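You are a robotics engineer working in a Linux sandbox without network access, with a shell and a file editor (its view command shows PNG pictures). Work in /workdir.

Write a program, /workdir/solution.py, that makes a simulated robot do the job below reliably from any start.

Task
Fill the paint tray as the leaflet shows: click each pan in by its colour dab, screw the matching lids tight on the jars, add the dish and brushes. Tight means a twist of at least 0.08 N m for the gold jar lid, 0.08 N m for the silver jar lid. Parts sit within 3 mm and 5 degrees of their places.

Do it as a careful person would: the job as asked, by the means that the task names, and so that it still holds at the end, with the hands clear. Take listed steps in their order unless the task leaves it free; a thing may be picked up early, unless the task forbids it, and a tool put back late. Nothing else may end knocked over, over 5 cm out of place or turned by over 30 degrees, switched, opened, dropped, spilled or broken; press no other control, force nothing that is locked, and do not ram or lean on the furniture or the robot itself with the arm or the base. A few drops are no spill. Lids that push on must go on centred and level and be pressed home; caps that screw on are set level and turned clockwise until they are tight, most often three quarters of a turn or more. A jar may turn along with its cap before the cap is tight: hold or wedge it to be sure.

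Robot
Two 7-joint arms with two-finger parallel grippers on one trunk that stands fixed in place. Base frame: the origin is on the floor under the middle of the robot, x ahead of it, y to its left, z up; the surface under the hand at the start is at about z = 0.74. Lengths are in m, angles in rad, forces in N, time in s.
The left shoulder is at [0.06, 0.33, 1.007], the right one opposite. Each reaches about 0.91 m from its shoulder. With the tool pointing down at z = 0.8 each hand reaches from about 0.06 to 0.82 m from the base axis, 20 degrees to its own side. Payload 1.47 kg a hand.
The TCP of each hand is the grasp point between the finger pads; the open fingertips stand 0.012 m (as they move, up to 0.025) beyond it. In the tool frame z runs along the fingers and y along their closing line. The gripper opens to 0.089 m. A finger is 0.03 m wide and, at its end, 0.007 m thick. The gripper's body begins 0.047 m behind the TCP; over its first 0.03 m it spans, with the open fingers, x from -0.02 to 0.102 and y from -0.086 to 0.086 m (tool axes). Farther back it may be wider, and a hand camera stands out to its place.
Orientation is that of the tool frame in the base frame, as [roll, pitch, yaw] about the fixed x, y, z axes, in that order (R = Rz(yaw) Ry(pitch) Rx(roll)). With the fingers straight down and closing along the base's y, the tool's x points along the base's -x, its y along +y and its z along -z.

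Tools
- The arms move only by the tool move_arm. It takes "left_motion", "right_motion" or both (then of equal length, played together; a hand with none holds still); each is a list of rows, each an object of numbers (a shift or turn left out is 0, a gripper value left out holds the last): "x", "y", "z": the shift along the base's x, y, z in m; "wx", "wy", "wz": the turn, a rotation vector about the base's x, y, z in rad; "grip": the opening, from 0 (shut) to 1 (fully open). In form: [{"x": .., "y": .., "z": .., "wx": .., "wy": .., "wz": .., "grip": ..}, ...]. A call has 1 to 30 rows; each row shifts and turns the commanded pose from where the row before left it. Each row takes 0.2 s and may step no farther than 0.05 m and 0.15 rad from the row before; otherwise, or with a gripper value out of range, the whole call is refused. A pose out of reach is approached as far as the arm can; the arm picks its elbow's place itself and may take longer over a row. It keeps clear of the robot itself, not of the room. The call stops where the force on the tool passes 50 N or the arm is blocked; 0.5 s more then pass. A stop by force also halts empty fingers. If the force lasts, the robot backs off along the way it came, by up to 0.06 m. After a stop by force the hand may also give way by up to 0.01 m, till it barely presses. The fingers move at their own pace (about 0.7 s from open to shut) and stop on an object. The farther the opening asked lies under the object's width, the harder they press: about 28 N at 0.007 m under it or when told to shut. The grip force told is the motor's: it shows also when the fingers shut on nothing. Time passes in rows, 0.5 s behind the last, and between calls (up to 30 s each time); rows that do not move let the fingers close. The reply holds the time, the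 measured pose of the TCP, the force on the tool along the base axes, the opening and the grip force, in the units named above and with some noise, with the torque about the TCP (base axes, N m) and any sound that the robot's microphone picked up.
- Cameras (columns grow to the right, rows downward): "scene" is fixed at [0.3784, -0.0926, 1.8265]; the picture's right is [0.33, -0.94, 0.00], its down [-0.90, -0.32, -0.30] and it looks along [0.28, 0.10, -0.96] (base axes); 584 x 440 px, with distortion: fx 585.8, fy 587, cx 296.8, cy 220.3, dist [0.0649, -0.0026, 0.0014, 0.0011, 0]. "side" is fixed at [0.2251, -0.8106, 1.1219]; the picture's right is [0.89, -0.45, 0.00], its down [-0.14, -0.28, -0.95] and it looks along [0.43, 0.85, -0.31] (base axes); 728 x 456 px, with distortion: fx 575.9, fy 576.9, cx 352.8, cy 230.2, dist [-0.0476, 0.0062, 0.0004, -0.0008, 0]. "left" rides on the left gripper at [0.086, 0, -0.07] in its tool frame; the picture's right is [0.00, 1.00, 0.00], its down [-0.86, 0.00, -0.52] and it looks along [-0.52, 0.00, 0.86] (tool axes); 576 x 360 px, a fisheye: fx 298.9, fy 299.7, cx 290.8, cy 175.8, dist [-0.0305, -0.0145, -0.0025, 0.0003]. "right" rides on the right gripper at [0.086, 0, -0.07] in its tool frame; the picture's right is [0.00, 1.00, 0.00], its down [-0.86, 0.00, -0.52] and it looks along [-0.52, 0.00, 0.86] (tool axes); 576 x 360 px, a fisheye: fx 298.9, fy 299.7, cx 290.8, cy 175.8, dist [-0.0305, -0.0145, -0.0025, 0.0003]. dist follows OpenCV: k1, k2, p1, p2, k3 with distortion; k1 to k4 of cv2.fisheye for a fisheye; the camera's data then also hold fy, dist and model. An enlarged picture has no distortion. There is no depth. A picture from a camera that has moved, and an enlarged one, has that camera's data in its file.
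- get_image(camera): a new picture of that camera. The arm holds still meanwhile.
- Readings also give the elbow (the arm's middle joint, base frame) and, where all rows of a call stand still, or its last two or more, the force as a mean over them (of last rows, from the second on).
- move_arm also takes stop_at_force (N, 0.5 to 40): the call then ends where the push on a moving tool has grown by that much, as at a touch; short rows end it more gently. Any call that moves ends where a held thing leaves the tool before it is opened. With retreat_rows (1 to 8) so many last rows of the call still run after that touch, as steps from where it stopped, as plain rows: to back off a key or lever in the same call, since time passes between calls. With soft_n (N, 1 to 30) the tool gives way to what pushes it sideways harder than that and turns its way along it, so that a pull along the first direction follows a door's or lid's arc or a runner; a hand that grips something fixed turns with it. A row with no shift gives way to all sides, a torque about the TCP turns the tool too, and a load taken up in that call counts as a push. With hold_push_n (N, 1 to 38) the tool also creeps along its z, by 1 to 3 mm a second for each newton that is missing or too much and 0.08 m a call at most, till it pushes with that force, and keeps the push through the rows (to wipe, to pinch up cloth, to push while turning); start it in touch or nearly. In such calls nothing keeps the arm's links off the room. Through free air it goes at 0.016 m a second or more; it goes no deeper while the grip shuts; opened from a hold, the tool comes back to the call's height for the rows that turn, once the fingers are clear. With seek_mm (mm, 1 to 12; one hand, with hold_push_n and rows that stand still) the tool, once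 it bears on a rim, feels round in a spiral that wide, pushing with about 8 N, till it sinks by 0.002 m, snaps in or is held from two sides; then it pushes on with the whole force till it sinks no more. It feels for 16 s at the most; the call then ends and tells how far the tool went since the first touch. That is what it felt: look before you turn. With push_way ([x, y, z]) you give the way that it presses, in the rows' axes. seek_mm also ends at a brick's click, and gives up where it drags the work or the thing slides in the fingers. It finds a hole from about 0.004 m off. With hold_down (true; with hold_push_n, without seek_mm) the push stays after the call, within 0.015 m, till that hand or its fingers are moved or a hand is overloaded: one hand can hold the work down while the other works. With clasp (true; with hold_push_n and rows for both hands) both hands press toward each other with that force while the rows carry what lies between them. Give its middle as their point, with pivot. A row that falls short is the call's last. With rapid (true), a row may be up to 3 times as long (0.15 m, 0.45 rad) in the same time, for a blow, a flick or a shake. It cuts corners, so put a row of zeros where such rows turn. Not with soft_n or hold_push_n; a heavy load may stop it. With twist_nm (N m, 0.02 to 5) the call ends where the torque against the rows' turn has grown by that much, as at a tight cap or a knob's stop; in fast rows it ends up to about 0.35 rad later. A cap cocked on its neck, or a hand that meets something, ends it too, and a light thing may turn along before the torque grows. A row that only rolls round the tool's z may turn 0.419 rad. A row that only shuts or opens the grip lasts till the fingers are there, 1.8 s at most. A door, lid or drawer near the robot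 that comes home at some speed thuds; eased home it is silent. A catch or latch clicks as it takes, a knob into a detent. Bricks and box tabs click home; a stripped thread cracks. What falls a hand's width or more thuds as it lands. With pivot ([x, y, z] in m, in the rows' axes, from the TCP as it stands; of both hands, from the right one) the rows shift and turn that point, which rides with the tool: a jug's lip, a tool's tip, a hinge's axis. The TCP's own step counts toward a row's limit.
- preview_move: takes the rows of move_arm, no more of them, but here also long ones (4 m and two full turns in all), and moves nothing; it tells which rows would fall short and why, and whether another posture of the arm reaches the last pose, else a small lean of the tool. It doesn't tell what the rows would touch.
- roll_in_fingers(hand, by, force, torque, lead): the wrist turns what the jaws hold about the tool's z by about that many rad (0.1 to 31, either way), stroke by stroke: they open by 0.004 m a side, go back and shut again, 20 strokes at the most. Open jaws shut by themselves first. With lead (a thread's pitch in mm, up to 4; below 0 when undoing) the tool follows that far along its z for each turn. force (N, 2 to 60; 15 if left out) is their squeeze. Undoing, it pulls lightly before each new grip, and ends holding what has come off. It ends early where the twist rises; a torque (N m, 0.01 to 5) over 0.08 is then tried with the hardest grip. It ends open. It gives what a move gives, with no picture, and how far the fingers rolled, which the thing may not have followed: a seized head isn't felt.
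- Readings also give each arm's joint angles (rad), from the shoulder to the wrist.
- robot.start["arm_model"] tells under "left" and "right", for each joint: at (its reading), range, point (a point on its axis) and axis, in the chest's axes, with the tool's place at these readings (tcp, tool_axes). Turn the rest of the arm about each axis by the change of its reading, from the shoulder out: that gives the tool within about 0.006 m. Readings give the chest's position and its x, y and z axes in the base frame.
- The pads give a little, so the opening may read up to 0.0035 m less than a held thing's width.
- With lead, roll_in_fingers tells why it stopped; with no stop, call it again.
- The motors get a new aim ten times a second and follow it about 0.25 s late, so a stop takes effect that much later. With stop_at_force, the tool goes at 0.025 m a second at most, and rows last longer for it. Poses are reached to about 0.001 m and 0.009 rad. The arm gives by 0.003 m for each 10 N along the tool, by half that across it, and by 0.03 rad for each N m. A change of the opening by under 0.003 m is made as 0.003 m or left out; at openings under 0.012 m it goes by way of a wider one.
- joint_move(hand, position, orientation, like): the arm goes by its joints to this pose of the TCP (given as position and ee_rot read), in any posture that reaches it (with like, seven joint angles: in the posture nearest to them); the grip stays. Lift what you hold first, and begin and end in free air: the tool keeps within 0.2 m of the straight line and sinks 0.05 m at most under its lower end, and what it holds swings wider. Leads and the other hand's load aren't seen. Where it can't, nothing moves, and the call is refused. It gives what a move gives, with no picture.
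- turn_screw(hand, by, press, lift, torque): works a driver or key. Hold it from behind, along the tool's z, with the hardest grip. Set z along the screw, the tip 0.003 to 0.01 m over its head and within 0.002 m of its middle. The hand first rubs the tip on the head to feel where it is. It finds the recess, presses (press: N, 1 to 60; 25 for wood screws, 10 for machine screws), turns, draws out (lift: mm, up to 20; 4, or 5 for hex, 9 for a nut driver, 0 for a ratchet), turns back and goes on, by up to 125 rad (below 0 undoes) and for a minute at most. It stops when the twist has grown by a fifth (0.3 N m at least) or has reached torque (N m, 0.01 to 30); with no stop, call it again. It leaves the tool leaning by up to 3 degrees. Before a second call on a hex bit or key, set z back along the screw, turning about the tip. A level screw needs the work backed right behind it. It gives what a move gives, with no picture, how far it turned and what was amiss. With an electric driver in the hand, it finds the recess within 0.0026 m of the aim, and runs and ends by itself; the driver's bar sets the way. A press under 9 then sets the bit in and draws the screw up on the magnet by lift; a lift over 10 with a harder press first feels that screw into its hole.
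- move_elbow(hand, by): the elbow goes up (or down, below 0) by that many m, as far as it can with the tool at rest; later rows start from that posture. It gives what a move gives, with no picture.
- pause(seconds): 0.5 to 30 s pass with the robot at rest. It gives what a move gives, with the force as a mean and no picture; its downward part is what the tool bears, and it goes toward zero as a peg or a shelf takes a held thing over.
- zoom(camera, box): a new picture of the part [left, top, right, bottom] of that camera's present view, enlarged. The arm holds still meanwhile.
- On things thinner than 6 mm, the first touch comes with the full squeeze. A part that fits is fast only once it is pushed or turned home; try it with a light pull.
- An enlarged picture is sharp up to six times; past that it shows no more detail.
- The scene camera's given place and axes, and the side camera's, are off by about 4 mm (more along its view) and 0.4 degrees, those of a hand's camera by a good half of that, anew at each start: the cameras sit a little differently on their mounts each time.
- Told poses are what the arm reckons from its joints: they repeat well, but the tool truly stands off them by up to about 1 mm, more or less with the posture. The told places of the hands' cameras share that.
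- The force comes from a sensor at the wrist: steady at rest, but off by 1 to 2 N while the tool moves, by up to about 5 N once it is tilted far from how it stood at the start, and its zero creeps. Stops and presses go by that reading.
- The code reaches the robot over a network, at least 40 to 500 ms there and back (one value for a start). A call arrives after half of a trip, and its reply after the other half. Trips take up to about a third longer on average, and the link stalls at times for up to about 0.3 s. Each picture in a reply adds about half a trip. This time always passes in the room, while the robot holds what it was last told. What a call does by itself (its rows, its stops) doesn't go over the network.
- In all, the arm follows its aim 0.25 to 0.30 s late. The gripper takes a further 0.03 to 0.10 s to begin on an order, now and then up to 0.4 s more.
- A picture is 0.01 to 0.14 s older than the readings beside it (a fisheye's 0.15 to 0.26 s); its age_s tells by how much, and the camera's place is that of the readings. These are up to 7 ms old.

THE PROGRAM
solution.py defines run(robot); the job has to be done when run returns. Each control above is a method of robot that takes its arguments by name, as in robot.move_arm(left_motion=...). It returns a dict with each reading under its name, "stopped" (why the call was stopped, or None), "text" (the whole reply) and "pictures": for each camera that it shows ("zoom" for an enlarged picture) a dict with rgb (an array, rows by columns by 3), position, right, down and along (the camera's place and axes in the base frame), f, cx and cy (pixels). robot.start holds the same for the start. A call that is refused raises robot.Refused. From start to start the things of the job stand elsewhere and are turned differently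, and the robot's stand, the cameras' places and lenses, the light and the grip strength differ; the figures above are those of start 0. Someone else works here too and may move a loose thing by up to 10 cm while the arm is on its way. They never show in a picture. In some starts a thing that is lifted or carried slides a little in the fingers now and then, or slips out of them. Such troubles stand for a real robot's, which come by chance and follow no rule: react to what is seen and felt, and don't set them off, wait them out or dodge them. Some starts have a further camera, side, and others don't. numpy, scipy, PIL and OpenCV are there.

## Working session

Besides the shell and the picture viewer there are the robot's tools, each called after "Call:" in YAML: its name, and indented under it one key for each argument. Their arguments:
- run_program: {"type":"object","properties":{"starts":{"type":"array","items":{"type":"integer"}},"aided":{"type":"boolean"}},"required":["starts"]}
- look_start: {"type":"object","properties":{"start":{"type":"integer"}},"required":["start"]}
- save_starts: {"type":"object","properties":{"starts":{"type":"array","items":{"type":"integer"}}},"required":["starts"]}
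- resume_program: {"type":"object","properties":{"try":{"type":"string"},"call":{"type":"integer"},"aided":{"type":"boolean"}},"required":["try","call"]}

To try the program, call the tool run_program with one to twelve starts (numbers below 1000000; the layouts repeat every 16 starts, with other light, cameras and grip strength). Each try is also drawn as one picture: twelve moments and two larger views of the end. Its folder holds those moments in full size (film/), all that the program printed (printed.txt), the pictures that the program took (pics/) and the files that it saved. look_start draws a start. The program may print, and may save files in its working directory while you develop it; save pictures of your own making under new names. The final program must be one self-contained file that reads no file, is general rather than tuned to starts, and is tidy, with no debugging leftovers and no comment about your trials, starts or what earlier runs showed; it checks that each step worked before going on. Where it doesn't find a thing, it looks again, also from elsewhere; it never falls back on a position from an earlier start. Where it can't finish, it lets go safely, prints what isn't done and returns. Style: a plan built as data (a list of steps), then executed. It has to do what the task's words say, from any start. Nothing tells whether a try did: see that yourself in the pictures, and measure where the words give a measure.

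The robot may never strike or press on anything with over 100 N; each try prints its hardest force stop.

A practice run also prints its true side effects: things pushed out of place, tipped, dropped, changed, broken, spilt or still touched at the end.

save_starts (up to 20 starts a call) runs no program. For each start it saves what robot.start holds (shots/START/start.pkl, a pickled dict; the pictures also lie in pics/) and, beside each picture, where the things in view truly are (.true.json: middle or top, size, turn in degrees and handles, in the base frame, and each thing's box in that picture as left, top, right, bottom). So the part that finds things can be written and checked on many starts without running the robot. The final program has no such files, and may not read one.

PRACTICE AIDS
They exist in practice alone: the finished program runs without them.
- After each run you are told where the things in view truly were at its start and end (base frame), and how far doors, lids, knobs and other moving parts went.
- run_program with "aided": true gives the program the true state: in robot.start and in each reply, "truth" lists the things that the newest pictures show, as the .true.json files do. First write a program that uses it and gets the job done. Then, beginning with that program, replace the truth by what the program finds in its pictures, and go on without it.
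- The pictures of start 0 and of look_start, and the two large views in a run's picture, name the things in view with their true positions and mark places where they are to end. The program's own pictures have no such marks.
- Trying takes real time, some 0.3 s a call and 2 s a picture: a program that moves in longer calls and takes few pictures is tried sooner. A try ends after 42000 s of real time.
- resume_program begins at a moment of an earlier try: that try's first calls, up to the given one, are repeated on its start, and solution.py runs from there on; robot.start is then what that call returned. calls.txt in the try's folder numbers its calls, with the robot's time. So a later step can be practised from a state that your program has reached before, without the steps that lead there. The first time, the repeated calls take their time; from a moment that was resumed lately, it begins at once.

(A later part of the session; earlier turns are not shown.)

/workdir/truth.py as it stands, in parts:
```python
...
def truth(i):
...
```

```bash
cd /workdir && cat src/c_models.py src/d_arm.py src/devlog.py src/exp1.py build.sh
```

```text
# ---------------------------------------------------------------- the things

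def rod(*stations):
    """Corners of a round body along x, from (x, diameter) pairs in mm."""
    return np.array([[x, d / 2 * np.cos(a), d / 2 * np.sin(a)]
                     for x, d in stations for a in np.arange(16) * np.pi / 8]) * MM


# The tray's frame lies on its floor, in its middle, with x to the right and y up as in the leaflet.
FLOOR = 16 * MM
WELLS = [(-121.9 + 26 * k, y) for y in (48.0, -5.95) for k in range(6)]
DABS = [(x, 76.8 if y > 0 else -31.5) for x, y in WELLS]
SOCKETS = {"gold": (55.05, 48.0), "silver": (118.0, 48.0)}
DISH_FRAME = (98.0, -39.95)
CRADLES = [(-49.9, -50.0), (-49.9, -79.9)]
TRAY_OUTLINE = prism(rect(0, 0, 310, 200), 0)


def tray_parts():
    solid = frame(0, 0, 295.8, 186, 7.1, 0, 8) + frame(*DISH_FRAME, 61.55, 45.5, 2.85, 0, 3.8)
    for x, y in WELLS:
        solid += [prism(rect(x + k * 13, y, 6.05, 36.4), 0, 2.25) for k in ((-1, 1) if x == WELLS[0][0] else (1,))]
    for x, y in (np.mean(WELLS[:6], 0), np.mean(WELLS[6:], 0)):
        solid += [prism(rect(x, y + k * 16.85, 162, 2.75), 0, 2.25) for k in (-1, 1)]
    for x, y in SOCKETS.values():
        solid += frame(x, y, 39.25, 39.25, 3.85, 0, 9.8)
    solid += [prism(rect(x, -65, 4.65, 53.4), 0, 13.4) for x in (-129.4, 29.6)]
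    for x, y in [(x + k * 26, y) for x, y in CRADLES for k in (-1, 1)]:
        solid += [prism(rect(x, y, 7.8, 23.5), 0, 6.3)]
        solid += [prism(rect(x, y + k * 8.83, 7.8, 5.85), 0, 13.5) for k in (-1, 1)]
    return [Part(corners, 1, dark=True) for corners in solid] + \
           [Part(corners, 1, weight=0) for corners in frame(0, 0, 304, 194, 6, 0, 8)] + \
           [Part(prism(rect(x, y, 21.05, 11.7, 3.5), 0), 0, dark=True) for x, y in DABS]


TRAY = tray_parts()


class Kind:
    """A kind of loose part, with its origin in the middle of its underside."""

    def __init__(self, parts, size, turns, tips):
        self.parts = parts
        self.size = np.array(size) * MM
        self.turns = turns  # how many turns about its upright axis leave it looking the same
        self.tips = tips * MM  # height of the fingertips above its underside when it is held
        self.corners = np.vstack([part.corners for part in parts])


PAN = Kind([Part(prism(rect(0, 0, 19, 29.8, 0.8), 0, 10.2)),
            Part(prism(rect(0, 0, 16.7, 27.6), 10.5), 1)], (19, 30, 11), 2, 4.2)
JAR = Kind([Part(np.vstack([prism(rect(0, 0, 37.6, 37.6, 3.2), 1.6, 23.3), prism(rect(0, 0, 34.4, 34.4, 2), 0, 24.9)])),
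            Part(np.vstack([prism(circle(30.55), 32.3), prism(circle(29.6), 24.9)]), 1),
            Part(prism(circle(24.05), 34.2), 2)], (38, 38, 34), 4, 12.5)
LID = Kind([Part(prism(circle(35.8), 0, 12.55)), Part(prism(circle(35.7), 12.55), 1)], (36, 36, 12.6), 24, 3.0)
DISH = Kind([Part(np.vstack([prism(rect(0, 0, 59.9, 43.8, 5.7), 2, 15), prism(rect(0, 0, 56.9, 40.8, 5.7), 0),
                             prism(rect(0, 0, 58.4, 42.3, 5.7), 16)])),
             Part(prism(rect(0, 0, 54.4, 38.3, 3.6), 15.5), 1, weight=0.5)], (60, 44, 16), 2, 6.5)
BRUSH = Kind([Part(corners + 5 * MM * UP) for corners in (rod((-75, 5.8), (-72, 9.1), (30.3, 10.2)),
                                                          rod((30.3, 10), (54.8, 7.9)),
                                                          rod((54.8, 7.6), (59.8, 8.1), (74.8, 1.5)))],
             (150, 10, 10), 1, 2.5)


# ---------------------------------------------------------------- arms

class Trouble(Exception):
    """A step did not go as planned."""


FLIP = np.diag([1.0, -1.0, -1.0])
TIP = 24.8 * MM  # from the TCP to the fingertips, with the jaws half open or less
JAWS = 88.8 * MM
REACH = 0.638  # from shoulder to wrist, a little short of the stretched arm
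WRIST_BACK, WRIST_ASIDE = 0.247, 0.076
ROLL_LIMIT = 2.8
VIEW_BOX = [165, 55, 415, 305]


def tool_pose(tips, yaw, lean=(0, 0, 0)):
    """The TCP pose with the fingertips at a point, the camera toward yaw, leant by a rotation vector."""
    R = Rot.from_rotvec(lean).as_matrix() @ Pose.flat(0, 0, 0, yaw).R @ FLIP
    return Pose(np.asarray(tips) - TIP * R[:, 2], R)


def yaw_and_lean(R):
    axis = np.cross(-UP, R[:, 2])
    lean = axis / (np.linalg.norm(axis) + 1e-12) * np.arctan2(np.linalg.norm(axis), -R[2, 2])
    return Pose(R=Rot.from_rotvec(-lean).as_matrix() @ R).yaw, lean


def finger_bodies(width):
    """The two fingers in the tool's frame."""
    inner = width / MM / 2
    tip = TIP / MM - 12.5 * max(0.0, (inner - 15) / 29.4) ** 2
    return [np.vstack([prism(rect(0, k * (inner + 3.5), 30, 7), tip), prism(rect(0, k * (inner + 9), 32, 18), tip - 42)])
            for k in (-1, 1)]


class Arm:
    """One arm: keeps the commanded pose, moves along straight lines, and takes pictures."""

    def __init__(self, link, side):
        self.link, self.side = link, side
        start = link.robot.start
        model = start["arm_model"][side]
        self.shoulder = np.array(start["chest position"]) + model["point"][0]
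        self.roll_sign = np.sign(model["axis"][6][2])
        self.mount = Pose()
        self.calibrated = False
        self.opening = JAWS
        self.resume()

    def reading(self, name):
        return self.link.reply[f"{self.side}_{name}"]

    @property
    def pose(self):
        return Pose(self.reading("position"), Rot.from_euler("xyz", self.reading("ee_rot")).as_matrix())

    @property
    def tips(self):
        return self.pose(TIP * UP)

    @property
    def width(self):
        return self.reading("gripper_width")

    def bearing(self, point):
        return np.arctan2(*(point - self.shoulder)[1::-1])

    def roll_at(self, pose):
        """The hand's turn from the posture in which its camera faces away from the shoulder."""
        return wrap(yaw_and_lean(pose.R)[0] - self.bearing(pose.p))

    def stretch(self, pose):
        """The distance from shoulder to wrist that a pose needs."""
        span = pose(-WRIST_BACK * UP) - self.shoulder
        along = span @ pose.R[:, 2]
        return np.hypot(along, np.sqrt(span @ span - along ** 2) - WRIST_ASIDE)

    def reaches(self, pose, spare=0.0):
        near = np.hypot(*(pose(-WRIST_BACK * UP) - self.shoulder)[:2])
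        return self.stretch(pose) < REACH - spare and near > 0.2 and abs(self.roll_at(pose)) < ROLL_LIMIT

    def resume(self):
        """Takes the measured pose for the commanded one."""
        self.aim = self.pose
        joint = self.roll_sign * self.reading("joint angles")[6]
        self.roll = joint + wrap(self.roll_at(self.aim) - joint)

    def rows_to(self, goal, speed):
        start, first = self.aim, self.roll
        last = self.roll_at(goal)
        if abs(last) > ROLL_LIMIT:
            last = first + wrap(last - first)
        lean0, lean1 = yaw_and_lean(start.R)[1], yaw_and_lean(goal.R)[1]
        count = int(max(np.linalg.norm(goal.p - start.p) / (0.2 * speed), abs(last - first) / 0.14)) + 1
        while True:
            rows, before = [], start
            for t in np.arange(1, count + 1) / count:
                p = start.p + (goal.p - start.p) * t
                R = tool_pose(p, self.bearing(p) + first + (last - first) * t, lean0 + (lean1 - lean0) * t).R
                rows.append(np.r_[p - before.p, Rot.from_matrix(R @ before.R.T).as_rotvec()])
                before = Pose(p, R)
            if np.linalg.norm(np.array(rows)[:, 3:], axis=1).max() < 0.148:
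                break
            count += 1
        self.aim, self.roll = goal, last
        return [dict(zip(("x", "y", "z", "wx", "wy", "wz"), map(float, row))) for row in rows]

    def send(self, rows, **options):
        """Plays rows; returns why they were stopped, if they were."""
        for k in range(0, len(rows), 30):
            stopped = self.link.call("move_arm", **{f"{self.side}_motion": rows[k:k + 30]}, **options)["stopped"]
            if stopped:
                return stopped
        return None

    def move(self, *goals, opening=None, speed=0.2):
        """Goes through poses in free air."""
        rows = [row for goal in goals for row in self.rows_to(goal, speed)]
        if opening is not None:
            self.opening = rows[0]["grip"] = opening
            rows[0]["grip"] = min(1.0, opening / JAWS)
        stopped = self.send(rows + [{"x": 0.0}])
        miss = self.pose.p - self.aim.p
        turn = Rot.from_matrix(self.pose.R @ self.aim.R.T).as_rotvec()
        if stopped or np.linalg.norm(miss) > 4 * MM or np.linalg.norm(turn) > 0.04:
            self.resume()
            raise Trouble(f"the {self.side} hand did not arrive ({stopped or 'it fell short'})")
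        self.aim = Pose(self.aim.p + 0.25 * miss, Rot.from_rotvec(0.25 * turn).as_matrix() @ self.aim.R)

    def feel(self, goal, force, speed=0.02):
        """Goes toward a pose until the tool pushes with a force; tells whether it did."""
        way = goal.p - self.aim.p
        stopped = self.send(self.rows_to(goal, speed), stop_at_force=force)
        if stopped:
            way /= np.linalg.norm(way)
            self.aim = self.aim.shifted(way * (way @ (self.pose.p - self.aim.p)))
        return bool(stopped)

    def jaws(self, opening):
        self.opening = opening
        self.send([{"grip": float(np.clip(opening / JAWS, 0, 1))}])
        return self.width

    def look(self, box=VIEW_BOX):
        picture = self.link.picture(self.side, box)
        fingers = [self.pose(body) for body in finger_bodies(self.width)]
        return View(picture, self.mount, fingers)


class Link:
    """The robot, with its latest readings."""

    def __init__(self, robot):
        self.robot, self.reply = robot, robot.start

    def call(self, name, **arguments):
        try:
            self.reply = getattr(self.robot, name)(**arguments)
        except self.robot.Refused as refusal:
            raise Trouble(f"{name} was refused: {refusal}") from None
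        return self.reply

    def picture(self, camera, box=None):
        if box is None:
            return self.robot.get_image(camera=camera)["pictures"][camera]
        return self.robot.zoom(camera=camera, box=box)["pictures"]["zoom"]


import pickle, time
_LOG = open('log.txt', 'w'); _PICS = []
def log(*a): print(*a, file=_LOG, flush=True)
_call = Link.call; _picture = Link.picture; _N = [0]
def _c(self, name, **k):
    _N[0] += 1
    try: r = _call(self, name, **k)
    except Trouble as e: log('REFUSED', e); raise
    h = 'left' if 'left_motion' in k or k.get('hand') == 'left' else 'right'
    extra = [l for l in r['text'].split('\n') if not l.startswith(('left_', 'right_', 'clock', 'chest', 'left joints', 'right joints'))]
    log('  c%d %.1f %s %s n=%d %s' % (_N[0], r['clock'], name[:4], h[0], len(k.get(h + '_motion', [])), {a: b for a, b in k.items() if 'motion' not in a and a != 'hand'} or ''),
        r[h + '_position'], r[h + '_ee_rot'], 'F', r[h + '_ft_force'], 'Tz', r[h + '_torque'][2], 'w', r[h + '_gripper_width'], r[h + '_grip_force'], 'j7', r[h + '_joint angles'][6], 'el', r[h + '_elbow'][2], *[e.replace('the force on the tool changed by as much as was asked','FORCE').replace("; the commanded pose now lies on the row's line, as far along as the tool got",'').replace('stopped in row','stop') for e in extra])
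    return r
def _p(self, camera, box=None):
    _N[0] += 1
    p = _picture(self, camera, box); log('  c%d pic %s' % (_N[0], camera))
    q = dict(p); q['cam'] = camera; q['state'] = {k: v for k, v in self.reply.items() if k not in ('pictures', 'text', 'arm_model')}
    q['rgb'] = cv2.imencode('.jpg', np.ascontiguousarray(p['rgb']), [1, 97])[1]; q['n'] = _N[0]
    with open('pics.pkl', 'ab') as f: pickle.dump(q, f)
    return p
Link.call = _c; Link.picture = _p
def run(robot):
    link = Link(robot); L, R = Arm(link, 'left'), Arm(link, 'right')
    R.move(tool_pose([0.22, -0.52, 1.05], 0.5))
    tray = Pose.flat(0.5942, 0.0635, 0.756, -0.245)
    views = []
    for (a, b, z, roll) in [(-0.06, 0.03, 0.815, 2.2), (-0.02, 0.03, 0.85, 0.7), (-0.06, 0.0, 0.815, -0.8), (0.0, 0.02, 0.83, -2.3)]:
        p = tray([a, b, 0]); p[2] = z
        L.move(tool_pose(p, L.bearing(p) + roll)); v = L.look()
        g, sc = search(v, TRAY, tray, 10 * MM, MM); g, sup = fit(v, TRAY, g, free=(0, 1, 2, 5)); g, sup = fit(v, TRAY, g, free=range(6), reaches=(.8, .5))
        o = Outline(v, TRAY, g); o.match(g, 0.4 * MM); views.append(o); log(g.p, sc, sup)
    def res(x):
        return np.concatenate([o.errors(tray * Pose.flat(x[6], x[7], 0, x[8]), o.view.told * Pose.twist(x[:6])) for o in views]), np.concatenate([o.strength for o in views])
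    x = np.zeros(9)
    for sp in (10, 2, 0.4): x = settle(res, x, sp * MM)
    log(x, np.median(np.abs(res(x)[0]))); L.mount = Pose.twist(x[:6]); tray = tray * Pose.flat(x[6], x[7], 0, x[8])
    pans = [(0.681, 0.463, 61), (0.606, 0.416, 44), (0.652, 0.339, 5), (0.645, 0.233, 12), (0.487, 0.299, -77), (0.699, 0.293, 175), (0.576, 0.324, 56), (0.724, 0.231, 59), (0.545, 0.384, -144)]
    offs = [(0, 0), (0.7, 0), (0, 0.7), (1.2, 0), (0, -1.2), (-1.8, 0), (1.2, 1.2), (0, 2), (0, 0)]
    for k, ((px, py, pa), off) in enumerate(zip(pans, offs)):
        pan = Pose.flat(px, py, TABLE, np.radians(pa))
        yaw = min((pan.yaw, pan.yaw + np.pi), key=lambda y: abs(wrap(y - L.bearing(pan.p) - 1.2)))
        L.move(L.aim.shifted([0, 0, 0.83 - L.aim.p[2]]), tool_pose(pan.p + 0.06 * UP, yaw), tool_pose(pan.p + 0.03 * UP, yaw), opening=0.042)
        v = L.look(); g, sc = search(v, PAN.parts, pan, 8 * MM, MM); pan, sup = fit(v, PAN.parts, g, step=0.7 * MM); log('pan', k, pan.p, sc, sup)
        if sup < 0.5: continue
        yaw += wrap(pan.yaw - yaw, np.pi)
        L.move(tool_pose(pan.p + 0.016 * UP, yaw)); L.feel(tool_pose(pan.p + PAN.tips * UP, yaw), 4); L.jaws(0)
        held = L.pose.inv() * pan
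        well = tray * Pose.flat(*np.array(WELLS[k]) * MM, 0)
        yaw = well.yaw
        L.move(L.aim.shifted([0, 0, 0.81 - L.aim.p[2]]), tool_pose(well.p + 0.03 * UP, yaw), tool_pose(well.p + 0.018 * UP, yaw))
        v = L.look()
        g, sup = fit(v, PAN.parts, L.pose * held, free=(1, 2, 4), reaches=(1.5, .8, .5), step=0.5 * MM); h2 = L.pose.inv() * g
        d = held.inv() * h2; log('held', np.round(d.p / MM, 2), np.round(Rot.from_matrix(d.R).as_rotvec(), 3), sup)
        h2 = held.shifted([0, -held.p[1], 0])
        hide = [g(PAN.corners)] + [(tray * Pose.flat(*np.array(WELLS[i]) * MM, 0))(PAN.corners) for i in range(k)]
        t2, sc = search(v, TRAY, tray, 5 * MM, MM, hide=hide); t2, sup = fit(v, TRAY, t2, free=(0, 1, 2, 5), hide=hide); log('tray', np.round((tray.inv() * t2).p / MM, 2), sc, sup)
        well = t2 * Pose.flat(*(np.array(WELLS[k]) + off) * MM, 0); tray = Pose.flat(*t2.p[:2], 0.756, t2.yaw)
        yaw = well.yaw; c = tool_pose([0, 0, 0], yaw); goal = c.shifted(well.p - (c * h2).p)
        L.move(goal.shifted(0.007 * UP))
        def rep(tag): log(tag, 'pan in well', np.round((t2 * Pose.flat(*np.array(WELLS[k]) * MM, 0)).inv()((L.pose * h2).p) / MM, 2))
        rep('over')
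        L.feel(goal.shifted(-0.003 * UP), 3, 0.01); rep('touch')
        for f in (10, 20, 30, 39):
            L.feel(L.aim.shifted(-0.02 * UP), f, 0.01); rep('push %d' % f)
            if 'click' in link.reply['text']: break
        L.feel(L.aim.shifted(0.004 * UP), 2, 0.005); rep('pull')
        L.feel(L.aim.shifted(-0.006 * UP), 3, 0.005); rep('back')
        L.jaws(0.038)
        try: L.move(L.aim.shifted(0.03 * UP))
        except Trouble as e: log(e)
        L.look()
#!/bin/bash
# usage: build.sh extra files...
cd /workdir; { cat src/a_geom.py | sed 's/^MM = 0.001/MM = 0.001\nTABLE = 0.74\nEDGE_STRENGTH = 0.6/'; cat src/b_view.py src/c_models.py src/d_arm.py "$@"; } > solution.py
```

```bash
cd /workdir && sed -n 150,300p runs/010_start0/log.txt | grep -v "pic left" | cut -c1-200 | sed 's/ Tz.* el [0-9.]*//' 
```

```text
  c93 154.8 move l n=11 {'stop_at_force': 30} [0.5908, 0.1165, 0.7854] [-3.14, -0.002, -0.257] F [-0.4, 0.1, 0.8] stop 11 (left hand): FORCE
push 30 pan in well [ 0.98 -0.5  -0.71]
  c94 157.7 move l n=11 {'stop_at_force': 39} [0.591, 0.1157, 0.7841] [-3.136, -0.007, -0.255] F [-11.2, 8.5, 34.2]
push 39 pan in well [ 1.53 -1.1  -2.01]
  c95 159.4 move l n=5 {'stop_at_force': 2} [0.591, 0.1157, 0.7841] [-3.137, -0.005, -0.255] F [-8.6, 6.1, 26.8]
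pull pan in well [ 1.47 -1.13 -2.01]
  c96 160.7 move l n=7 {'stop_at_force': 3} [0.591, 0.1161, 0.7841] [-3.14, -0.002, -0.256] F [0.0, -0.1, 0.7] stop 3 (left hand): FORCE
back pan in well [ 1.28 -0.83 -2.01]
  c97 161.8 move l n=1  [0.5899, 0.1169, 0.7832] [-3.14, -0.002, -0.256] F [0.1, -0.1, -0.3]
  c98 162.9 move l n=2  [0.59, 0.1171, 0.8134] [-3.14, -0.002, -0.256] F [-0.2, -0.1, -0.1]
  c100 165.7 move l n=9  [0.6992, 0.2935, 0.7939] [3.141, -0.002, -0.091] F [-0.3, 0.0, -0.1]
pan 5 [0.69858869 0.29399873 0.74      ] 0.9049116754678534 0.8537414965986394
  c102 167.1 move l n=2  [0.6981, 0.2944, 0.7813] [3.141, 0.0, -0.091] F [0.0, 0.0, -0.2]
  c103 168.4 move l n=3 {'stop_at_force': 4} [0.6981, 0.2944, 0.7681] [3.141, 0.0, -0.091] F [-0.6, -0.3, 0.2]
  c104 169.4 move l n=1  [0.6982, 0.2945, 0.7685] [3.141, 0.0, -0.091] F [-0.3, -0.3, 0.3]
  c105 172.1 move l n=10  [0.6152, 0.1115, 0.798] [-3.138, 0.002, -0.256] F [-0.1, 0.3, -0.1]
held [-0.   -0.31  0.96] [ 0.    -0.027 -0.   ] 0.7706422018348624
tray [ 0.2  -0.56  0.4 ] 0.7149381487658824 0.8802631578947369
  c107 173.7 move l n=2  [0.6128, 0.1103, 0.7919] [-3.138, 0.002, -0.256] F [-0.2, -0.4, -0.1]
over pan in well [-1.75 -0.34  7.  ]
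  c108 175.0 move l n=6 {'stop_at_force': 3} [0.6137, 0.1102, 0.7916] [-3.138, 0.002, -0.256] F [-0.1, 0.0, 0.6] stop 3 (left hand): FORCE
touch pan in well [-0.85 -0.21  6.7 ]
  c109 177.0 move l n=11 {'stop_at_force': 10} [0.614, 0.1104, 0.7899] [-3.138, 0.002, -0.256] F [-0.5, -0.9, -0.3] stop 7 (left hand): FORCE
push 10 pan in well [-0.61  0.06  5.  ]
  c110 179.8 move l n=11 {'stop_at_force': 20} [0.6166, 0.11, 0.7873] [-3.14, -0.009, -0.255] F [-0.5, 0.2, 0.5] stop 11 (left hand): FORCE
push 20 pan in well [2.32 0.27 2.4 ]
  c111 182.8 move l n=11 {'stop_at_force': 30} [0.6181, 0.109, 0.7861] [3.14, -0.014, -0.255] F [-0.5, -0.4, 0.1] stop 11 (left hand): FORCE
push 30 pan in well [ 4.17 -0.41  1.21]
  c112 185.7 move l n=11 {'stop_at_force': 39} [0.6178, 0.1087, 0.7851] [-3.14, -0.024, -0.255] F [-10.7, 6.6, 30.2]
push 39 pan in well [ 4.24 -0.69  0.22]
  c113 187.3 move l n=5 {'stop_at_force': 2} [0.6179, 0.1087, 0.7851] [-3.14, -0.024, -0.255] F [-8.3, 4.9, 24.5]
pull pan in well [ 4.33 -0.66  0.22]
  c114 188.8 move l n=7 {'stop_at_force': 3} [0.6173, 0.1096, 0.7852] [3.138, -0.016, -0.256] F [-1.4, 0.1, 1.0] stop 4 (left hand): FORCE
back pan in well [ 3.3  -0.09  0.31]
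  c115 189.9 move l n=1  [0.6166, 0.1096, 0.785] [-3.136, -0.012, -0.254] F [0.0, 0.2, -0.3]
  c116 191.0 move l n=2  [0.6169, 0.1094, 0.8145] [3.14, -0.01, -0.256] F [-0.4, -0.4, -0.2]
the left hand did not arrive (it fell short)
  c118 194.3 move l n=12  [0.5765, 0.3245, 0.7946] [-3.142, -0.002, 0.979] F [0.0, -0.1, -0.3]
pan 6 [0.57539786 0.32419274 0.74      ] 0.8598538917457665 0.8435374149659864
  c120 195.8 move l n=2  [0.5757, 0.3243, 0.7809] [-3.138, 0.0, 0.981] F [-0.1, 0.1, -0.1]
  c121 197.1 move l n=3 {'stop_at_force': 4} [0.5756, 0.3241, 0.7688] [-3.14, 0.002, 0.981] F [-0.3, 0.4, 0.3]
  c122 198.2 move l n=1  [0.5755, 0.3246, 0.769] [-3.138, 0.0, 0.981] F [-0.3, 0.1, 0.6]
  c123 201.5 move l n=13  [0.4752, 0.0913, 0.7985] [3.141, -0.002, -0.258] F [-0.3, -0.1, -0.1]
held [0.   0.55 0.75] [ 0.     0.031 -0.   ] 0.757847533632287
tray [ 0.23 -0.3   0.5 ] 0.8486845080671098 0.9003164556962026
  c125 203.1 move l n=2  [0.4779, 0.0915, 0.7927] [3.141, 0.0, -0.256] F [-0.6, -0.3, -0.5]
over pan in well [1.44 1.37 7.2 ]
  c126 204.8 move l n=6 {'stop_at_force': 3} [0.4779, 0.0914, 0.7879] [3.141, -0.002, -0.256] F [-0.4, -0.3, -0.2] stop 5 (left hand): FORCE
touch pan in well [1.53 1.27 2.4 ]
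  c127 206.3 move l n=11 {'stop_at_force': 10} [0.4781, 0.0912, 0.7878] [-3.138, 0.0, -0.257] F [-0.6, -0.1, 0.6] stop 4 (left hand): FORCE
push 10 pan in well [1.71 1.25 2.3 ]
  c128 208.3 move l n=11 {'stop_at_force': 20} [0.4784, 0.0913, 0.7878] [-3.136, -0.005, -0.258] F [-0.8, -0.4, 1.3] stop 6 (left hand): FORCE
push 20 pan in well [2.12 1.48 2.3 ]
  c129 210.7 move l n=11 {'stop_at_force': 30} [0.4783, 0.0913, 0.7877] [-3.137, -0.007, -0.257] F [-0.9, 0.1, 1.9] stop 9 (left hand): FORCE
push 30 pan in well [2.08 1.43 2.2 ]
  c130 213.5 move l n=11 {'stop_at_force': 39} [0.4794, 0.09, 0.7841] [-3.14, -0.002, -0.258] F [-1.2, 0.7, 1.2] stops so far: 1, the hardest at 63 N stop 11 (le
push 39 pan in well [ 3.33  0.36 -1.4 ]
  c131 215.3 move l n=5 {'stop_at_force': 2} [0.4807, 0.0903, 0.7871] [-3.14, -0.003, -0.257] F [0.2, -0.1, -0.1] stops so far: 1, the hardest at 63 N
pull pan in well [4.54 0.98 1.6 ]
  c132 217.4 move l n=7 {'stop_at_force': 3} [0.4808, 0.0901, 0.7843] [-3.14, -0.003, -0.257] F [-0.1, 0.2, 0.1] stops so far: 1, the hardest at 63 N stop 7 (lef
back pan in well [ 4.69  0.82 -1.2 ]
  c133 218.5 move l n=1  [0.4807, 0.0901, 0.7843] [-3.14, -0.003, -0.257] F [-0.4, 0.1, -0.2] stops so far: 1, the hardest at 63 N
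  c134 219.6 move l n=2  [0.4803, 0.0895, 0.8144] [-3.14, -0.003, -0.257] F [-0.7, -0.3, 0.1] stops so far: 1, the hardest at 63 N
  c136 223.2 move l n=13  [0.7263, 0.2296, 0.7945] [-3.14, -0.005, 1.03] F [0.2, -0.5, -0.7] stops so far: 1, the hardest at 63 N
pan 7 [0.72436845 0.23134945 0.74      ] 0.8330345365793436 0.8435374149659864
  c138 224.6 move l n=2  [0.7264, 0.2308, 0.7816] [-3.142, -0.005, 1.016] F [-0.2, -0.4, -0.3] stops so far: 1, the hardest at 63 N
  c139 226.1 move l n=4 {'stop_at_force': 4} [0.725, 0.2306, 0.7687] [-3.14, -0.005, 1.016] F [-0.3, -0.2, -0.4] stops so far: 1, the hardest at 63 N
  c140 227.8 move l n=1  [0.7252, 0.2305, 0.7692] [-3.142, -0.005, 1.016] F [-0.6, -0.1, -0.3] stops so far: 1, the hardest at 63 N
  c141 231.4 move l n=14  [0.5022, 0.0839, 0.7989] [3.141, -0.001, -0.255] F [-0.5, -0.3, -0.7] stops so far: 1, the hardest at 63 N
held [-0.   -0.56  1.09] [0.    0.023 0.   ] 0.7657657657657657
tray [0.08 0.37 0.31] 0.8469319963947126 0.914580265095729
  c143 232.9 move l n=2  [0.5029, 0.0856, 0.7929] [3.141, -0.001, -0.255] F [-0.1, 0.0, -0.2] stops so far: 1, the hardest at 63 N
over pan in well [1.6  1.65 7.39]
  c144 234.7 move l n=6 {'stop_at_force': 3} [0.503, 0.0858, 0.7881] [3.141, -0.001, -0.255] F [0.0, 0.2, 0.4] stops so far: 1, the hardest at 63 N stop 5 (left ha
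touch pan in well [1.65 1.87 2.59]
  c145 236.1 move l n=11 {'stop_at_force': 10} [0.5036, 0.085, 0.7883] [-3.14, -0.005, -0.255] F [-0.2, 0.1, 0.3] stops so far: 1, the hardest at 63 N stop 4 (left 
push 10 pan in well [2.55 1.31 2.8 ]
  c146 238.3 move l n=11 {'stop_at_force': 20} [0.5034, 0.0855, 0.7879] [-3.138, -0.005, -0.255] F [-0.7, 0.0, 0.5] stops so far: 1, the hardest at 63 N stop 7 (l
push 20 pan in well [2.23 1.8  2.4 ]
  c147 240.8 move l n=11 {'stop_at_force': 30} [0.5035, 0.0852, 0.7877] [-3.14, -0.005, -0.254] F [0.3, -0.4, -0.1] stops so far: 1, the hardest at 63 N stop 9 (l
push 30 pan in well [2.4  1.48 2.2 ]
  c148 243.9 move l n=11 {'stop_at_force': 39} [0.5051, 0.0841, 0.7844] [-3.135, -0.012, -0.258] F [-0.6, 0.5, 1.5] stops so far: 2, the hardest at 64 N stop 11 (
push 39 pan in well [ 4.43  0.96 -1.1 ]
  c149 245.6 move l n=5 {'stop_at_force': 2} [0.5048, 0.0838, 0.7872] [-3.134, -0.014, -0.257] F [-0.2, -0.4, -0.4] stops so far: 2, the hardest at 64 N
pull pan in well [4.28 0.63 1.7 ]
  c150 247.7 move l n=7 {'stop_at_force': 3} [0.5053, 0.0838, 0.7844] [-3.135, -0.014, -0.258] F [-0.2, -0.3, 0.4] stops so far: 2, the hardest at 64 N stop 7 (le
back pan in well [ 4.76  0.72 -1.1 ]
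  c151 248.8 move l n=1  [0.5052, 0.0838, 0.7843] [-3.135, -0.014, -0.258] F [-0.4, -0.3, 0.1] stops so far: 2, the hardest at 64 N
  c152 249.9 move l n=2  [0.5055, 0.0839, 0.8152] [-3.135, -0.014, -0.258] F [-0.4, 0.0, 0.0] stops so far: 2, the hardest at 64 N
the left hand did not arrive (it fell short)
  c154 253.1 move l n=11  [0.5446, 0.3841, 0.7938] [3.138, 0.002, 0.634] F [-0.4, -0.4, -0.2] stops so far: 2, the hardest at 64 N
pan 8 [0.54458063 0.38374837 0.74      ] 0.8290850544998036 0.8333333333333334
  c156 254.5 move l n=2  [0.5447, 0.3836, 0.7803] [3.138, 0.0, 0.625] F [-0.6, -0.6, -0.3] stops so far: 2, the hardest at 64 N
  c157 255.8 move l n=3 {'stop_at_force': 4} [0.5445, 0.3837, 0.7687] [3.138, 0.0, 0.625] F [-0.4, -0.7, -0.2] stops so far: 2, the hardest at 64 N
  c158 256.9 move l n=1  [0.5442, 0.384, 0.7685] [-3.142, 0.0, 0.625] F [-0.3, -0.7, -0.3] stops so far: 2, the hardest at 64 N
  c159 260.0 move l n=12  [0.5255, 0.0775, 0.7983] [-3.138, -0.002, -0.253] F [-0.3, -0.4, -0.3] stops so far: 2, the hardest at 64 N
held [-0.   -1.14  0.44] [-0.    -0.028 -0.   ] 0.7567567567567568
tray [-0.2   0.04  0.4 ] 0.8247672600856152 0.9174193548387096
  c161 261.6 move l n=2  [0.527, 0.0774, 0.7945] [-3.135, -0.002, -0.251] F [0.2, 0.6, 6.5] stops so far: 2, the hardest at 64 N
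over pan in well [1.23 0.1  9.61]
  c162 262.8 move l n=6 {'stop_at_force': 3} [0.5263, 0.0776, 0.7949] [-3.136, -0.002, -0.253] F [0.3, -0.3, 1.2] stops so far: 2, the hardest at 64 N stop 3 (l
touch pan in well [ 0.51  0.09 10.  ]
  c163 264.5 move l n=11 {'stop_at_force': 10} [0.5262, 0.078, 0.7938] [-3.138, 0.0, -0.253] F [-0.3, -0.4, 0.8] stops so far: 2, the hardest at 64 N stop 5 (lef
push 10 pan in well [0.25 0.39 8.9 ]
  c164 267.7 move l n=11 {'stop_at_force': 20} [0.5344, 0.0761, 0.7872] [3.14, -0.017, -0.253] F [-0.2, 0.0, 0.3] stops so far: 2, the hardest at 64 N stop 11 (
push 20 pan in well [9.15 0.48 2.31]
  c165 270.7 move l n=11 {'stop_at_force': 30} [0.5347, 0.0746, 0.7845] [-3.14, -0.024, -0.257] F [-0.6, -0.2, 0.2] stops so far: 2, the hardest at 64 N stop 11 (
push 30 pan in well [10.02 -0.81 -0.38]
  c166 273.9 move l n=11 {'stop_at_force': 39} [0.5356, 0.0757, 0.7844] [-3.141, -0.014, -0.257] F [-0.6, 0.8, 2.2] stops so far: 2, the hardest at 64 N stop 11
push 39 pan in well [10.33  0.46 -0.49]
  c167 275.6 move l n=5 {'stop_at_force': 2} [0.5342, 0.0757, 0.7881] [-3.14, -0.014, -0.257] F [-0.2, -0.1, -0.4] stops so far: 2, the hardest at 64 N
pull pan in well [8.97 0.13 3.21]
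  c168 277.6 move l n=7 {'stop_at_force': 3} [0.5342, 0.0759, 0.7844] [-3.141, -0.014, -0.257] F [-0.2, -0.7, 0.0] stops so far: 2, the hardest at 64 N stop 7 (le
back pan in well [ 8.92  0.3  -0.49]
  c169 278.8 move l n=1  [0.5341, 0.0759, 0.7844] [3.134, -0.019, -0.257] F [-0.2, -0.3, -0.5] stops so far: 2, the hardest at 64 N
  c170 279.9 move l n=2  [0.5346, 0.0757, 0.8144] [3.134, -0.019, -0.257] F [0.0, -0.6, -0.6] stops so far: 2, the hardest at 64 N
the left hand did not arrive (it fell short)
```

```bash
cd /workdir && ls runs runs/010_start0; cat pk.py truth.py mont.py
```

```text
runs:
002_start0
003_start0
004_start0
005_start0
006_start0
007_start0
008_start0
009_start0
010_start0

runs/010_start0:
calls.txt
film
film.png
log.txt
pics
pics.pkl
printed.txt
solution.py
import pickle,cv2,numpy as np,glob
def pics(run):
    out={}
    f=open(glob.glob(f'/workdir/runs/{run}*/pics.pkl')[0],'rb')
    while True:
        try: q=pickle.load(f)
        except EOFError: break
        q['rgb']=cv2.imdecode(q['rgb'],1); out[q['n']]=q
    return out
if __name__=='__main__':
    import sys; from mont import mont
    p=pics(sys.argv[1]); ns=[int(a) for a in sys.argv[4:]] or list(p)
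    ims=[]
    for n in ns:
        im=np.ascontiguousarray(p[n]['rgb'][:,:,::-1]); cv2.putText(im,str(n),(5,25),0,0.9,(0,255,255),2); ims.append(im)
    mont(ims,'v/a.png',int(sys.argv[2]),float(sys.argv[3]))
import json,glob,numpy as np
def truth(i):
    d={}
    for f in glob.glob(f'shots/{i}/pics/*.true.json'):
        for t in json.load(open(f))['things']: d[(t['name'],tuple(t['centre']))]=t
    out={}
    for (n,c),t in sorted(d.items()):
        n=n.replace(' paint pan','').replace('paint ','').replace(' wax','').replace('mixing ','').replace('blue paintbrush','brush')
        if n in out: n+='2'
        out[n]=(np.array(c),np.radians(t['yaw']))
    return out
import sys,cv2,numpy as np
def mont(files,out,cols=2,scale=1.0):
    ims=[cv2.imread(f) if isinstance(f,str) else f for f in files]
    h=max(i.shape[0] for i in ims); w=max(i.shape[1] for i in ims)
    rows=(len(ims)+cols-1)//cols
    g=np.zeros((rows*h,cols*w,3),np.uint8)
    for k,i in enumerate(ims): g[(k//cols)*h:(k//cols)*h+i.shape[0],(k%cols)*w:(k%cols)*w+i.shape[1]]=i
    if scale!=1: g=cv2.resize(g,None,fx=scale,fy=scale,interpolation=cv2.INTER_CUBIC if scale>1 else cv2.INTER_AREA)
    cv2.imwrite(out,g)
if __name__=='__main__':
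    mont(sys.argv[4:],sys.argv[1],int(sys.argv[2]),float(sys.argv[3]))
```

```bash
cd /workdir && python -c "
from truth import truth
for k,(c,y) in truth(0).items(): print(k,c,round(y*57.3))
"; python pk.py 010 3 0.8 88 99 106 117 135 171; cat runs/010_start0/printed.txt | head -30
```

```text
blue [0.699 0.293 0.746] 175
brush [ 0.739 -0.24   0.756] -90
brush2 [ 0.781 -0.24   0.756] -90
brown [0.545 0.384 0.746] -144
gold jar [ 0.613 -0.283  0.757] -38
green [0.724 0.231 0.746] 59
dish [ 0.619 -0.393  0.748] -113
orange [0.652 0.339 0.746] 5
tray [0.594 0.064 0.755] -14
pink [0.841 0.321 0.746] 113
purple [0.487 0.299 0.746] -77
red [0.645 0.233 0.746] 12
silver jar [ 0.561 -0.186  0.757] -102
teal [0.576 0.324 0.746] 56
white [0.681 0.463 0.746] 61
yellow [0.606 0.416 0.746] 44
```

View /workdir/v/a.png

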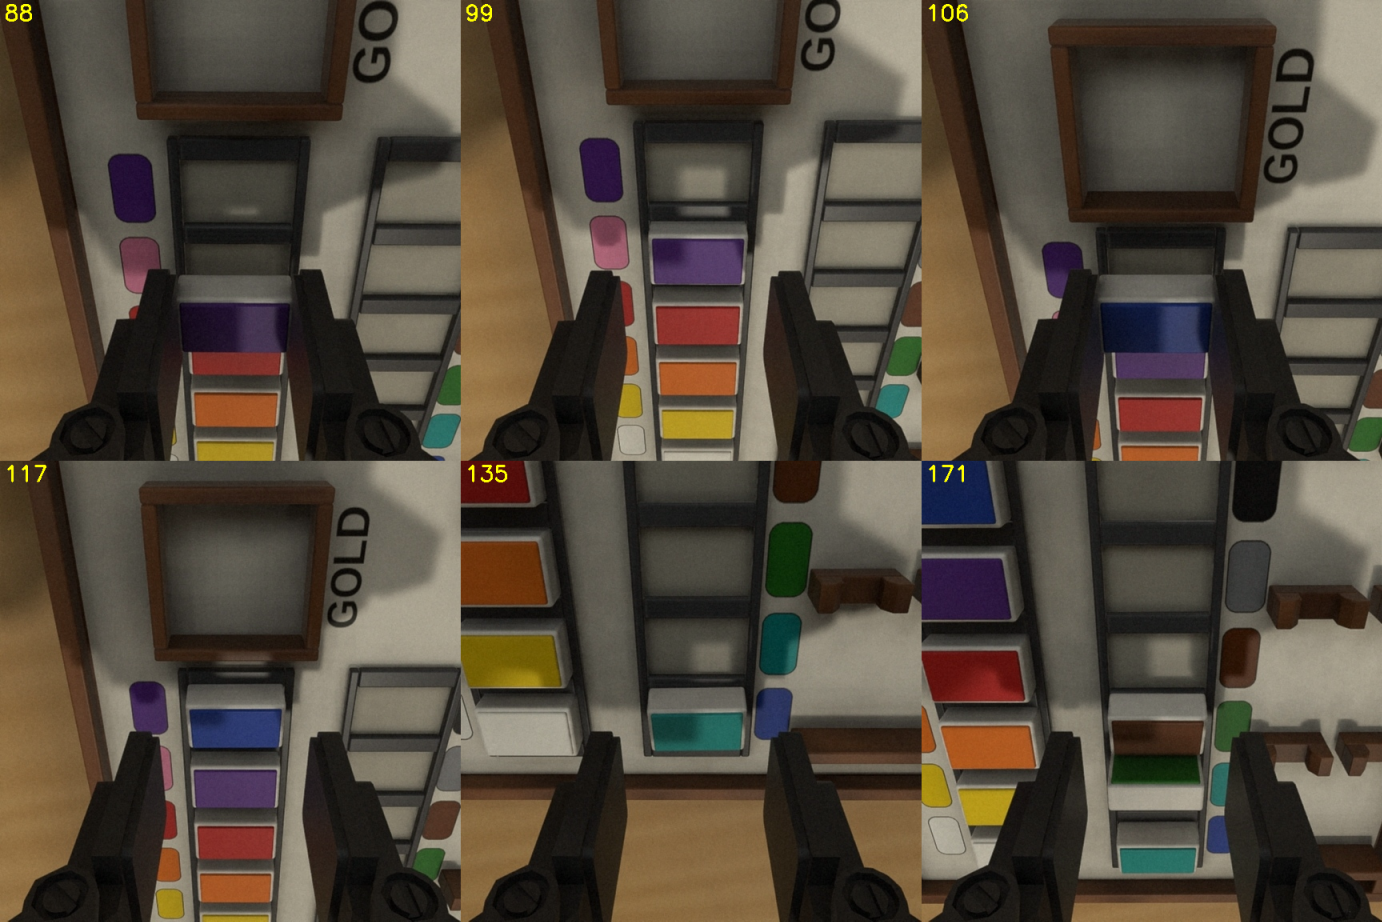

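View /workdir/runs/010_start0/film.png

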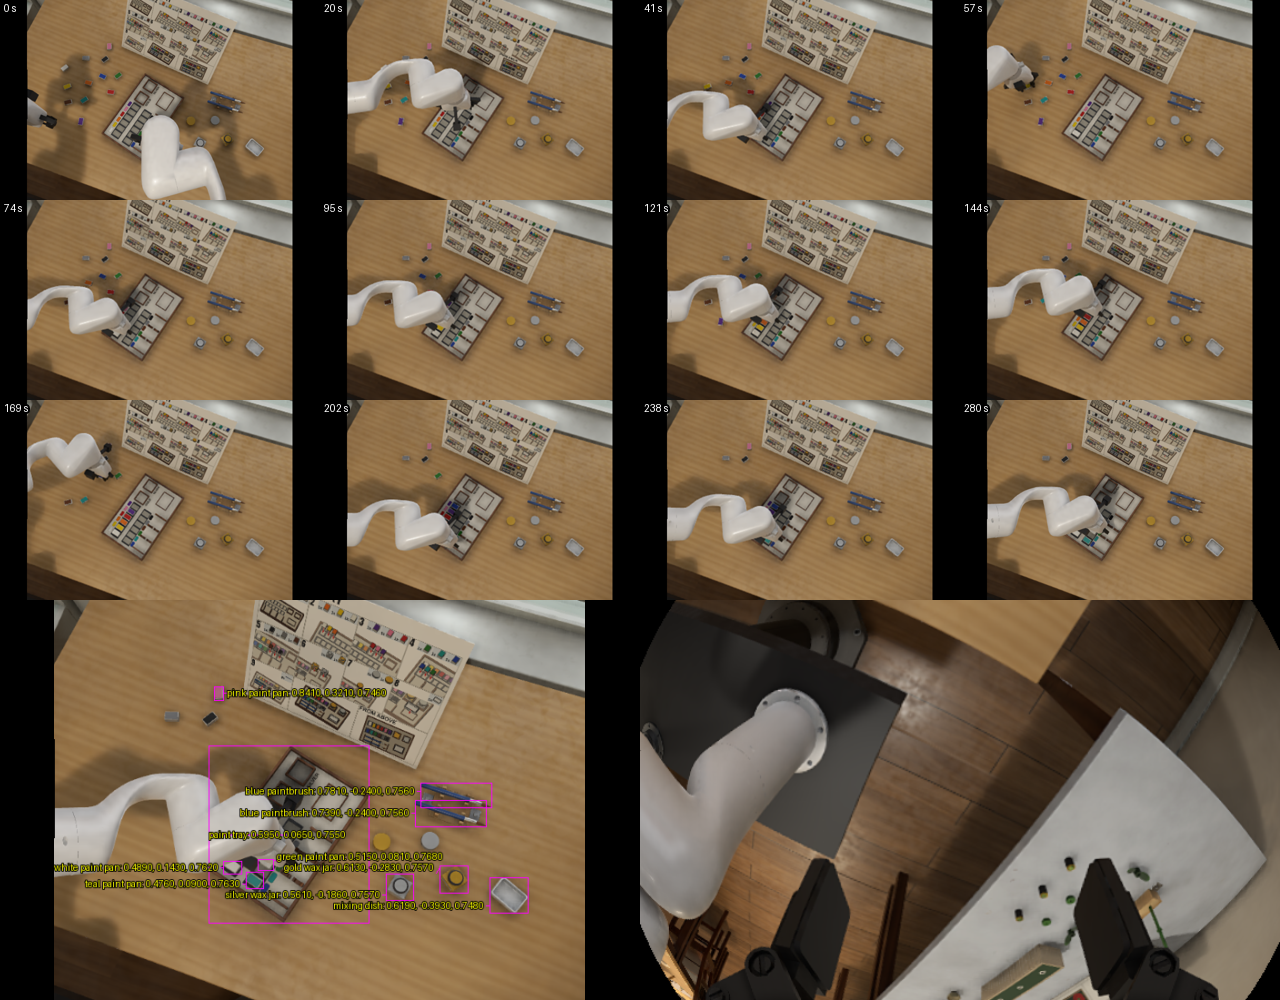

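```bash
cd /workdir && grep -n "lid\|LID" ba*.py | head -10; cat dev0.py; python - <<'E'
import pickle
d=pickle.load(open('runs/003_start0/saved.pkl','rb'))
print({k:(type(v), list(v.keys())[:20] if isinstance(v,dict) else None) for k,v in list(d.items())[:3]}, list(d))
E
```

```text
ba3.py:30:lid=lambda g:[Part(np.vstack([cyl(g.d,g.h),cyl(g.db,0)]),0),Part(cyl(g.dt,g.h),1)]
ba3.py:31:c=ba('sl',Pose.flat(.672,-.243,.74),dict(d=36,db=36,dt=35.5,h=12),lid,span=20); d=ba('gl',Pose.flat(.642,-.15,.74),dict(d=36,db=36,dt=35.5,h=12),lid,span=20)
import numpy as np, cv2, pickle
def proj(P,c):
    R=np.array([c['right'],c['down'],c['along']]); q=(np.asarray(P)-c['position'])@R.T
    a=q[...,:2]/q[...,2:]
    if c.get('model')=='fisheye':
        r=np.linalg.norm(a,axis=-1,keepdims=True)+1e-12; t=np.arctan(r); k=c['dist']; a=a*t*(1+k[0]*t**2+k[1]*t**4+k[2]*t**6+k[3]*t**8)/r
    elif c.get('model')=='radial':
        k=c['dist']; x,y=a[...,0],a[...,1]; r2=x*x+y*y; s=1+k[0]*r2+k[1]*r2**2+k[4]*r2**3
        a=np.stack([x*s+2*k[2]*x*y+k[3]*(r2+2*x*x), y*s+k[2]*(r2+2*y*y)+2*k[3]*x*y],-1)
    return a*[c['f'],c.get('fy',c['f'])]+[c['cx'],c['cy']]
def ortho(c,ctr,yaw,z,hx,hy,res):
    xs=np.arange(-hx,hx,res); ys=np.arange(hy,-hy,-res); X,Y=np.meshgrid(xs,ys)
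    co,si=np.cos(yaw),np.sin(yaw)
    P=np.stack([ctr[0]+co*X-si*Y,ctr[1]+si*X+co*Y,np.full_like(X,z)],-1)
    uv=proj(P,c).astype(np.float32)
    return cv2.remap(c['rgb'],uv[...,0],uv[...,1],cv2.INTER_CUBIC)
{'scene': (<class 'dict'>, ['stopped', 'text', 'taken', 'truth', 'pictures']), 'zt': (<class 'dict'>, ['stopped', 'text', '2.02 times; it has an f, cx and cy of its own', 'truth', 'pictures']), 'zl': (<class 'dict'>, ['stopped', 'text', '2.17 times; it has an f, cx and cy of its own', 'truth', 'pictures'])} ['scene', 'zt', 'zl', 'zb', 'zp', 'leaf', 'leafz0', 'leafz1', 'leafz2', 'leafz3', 'leafz4', 'tray', 'tray2', 'tray3', 'jars', 'brush']
```

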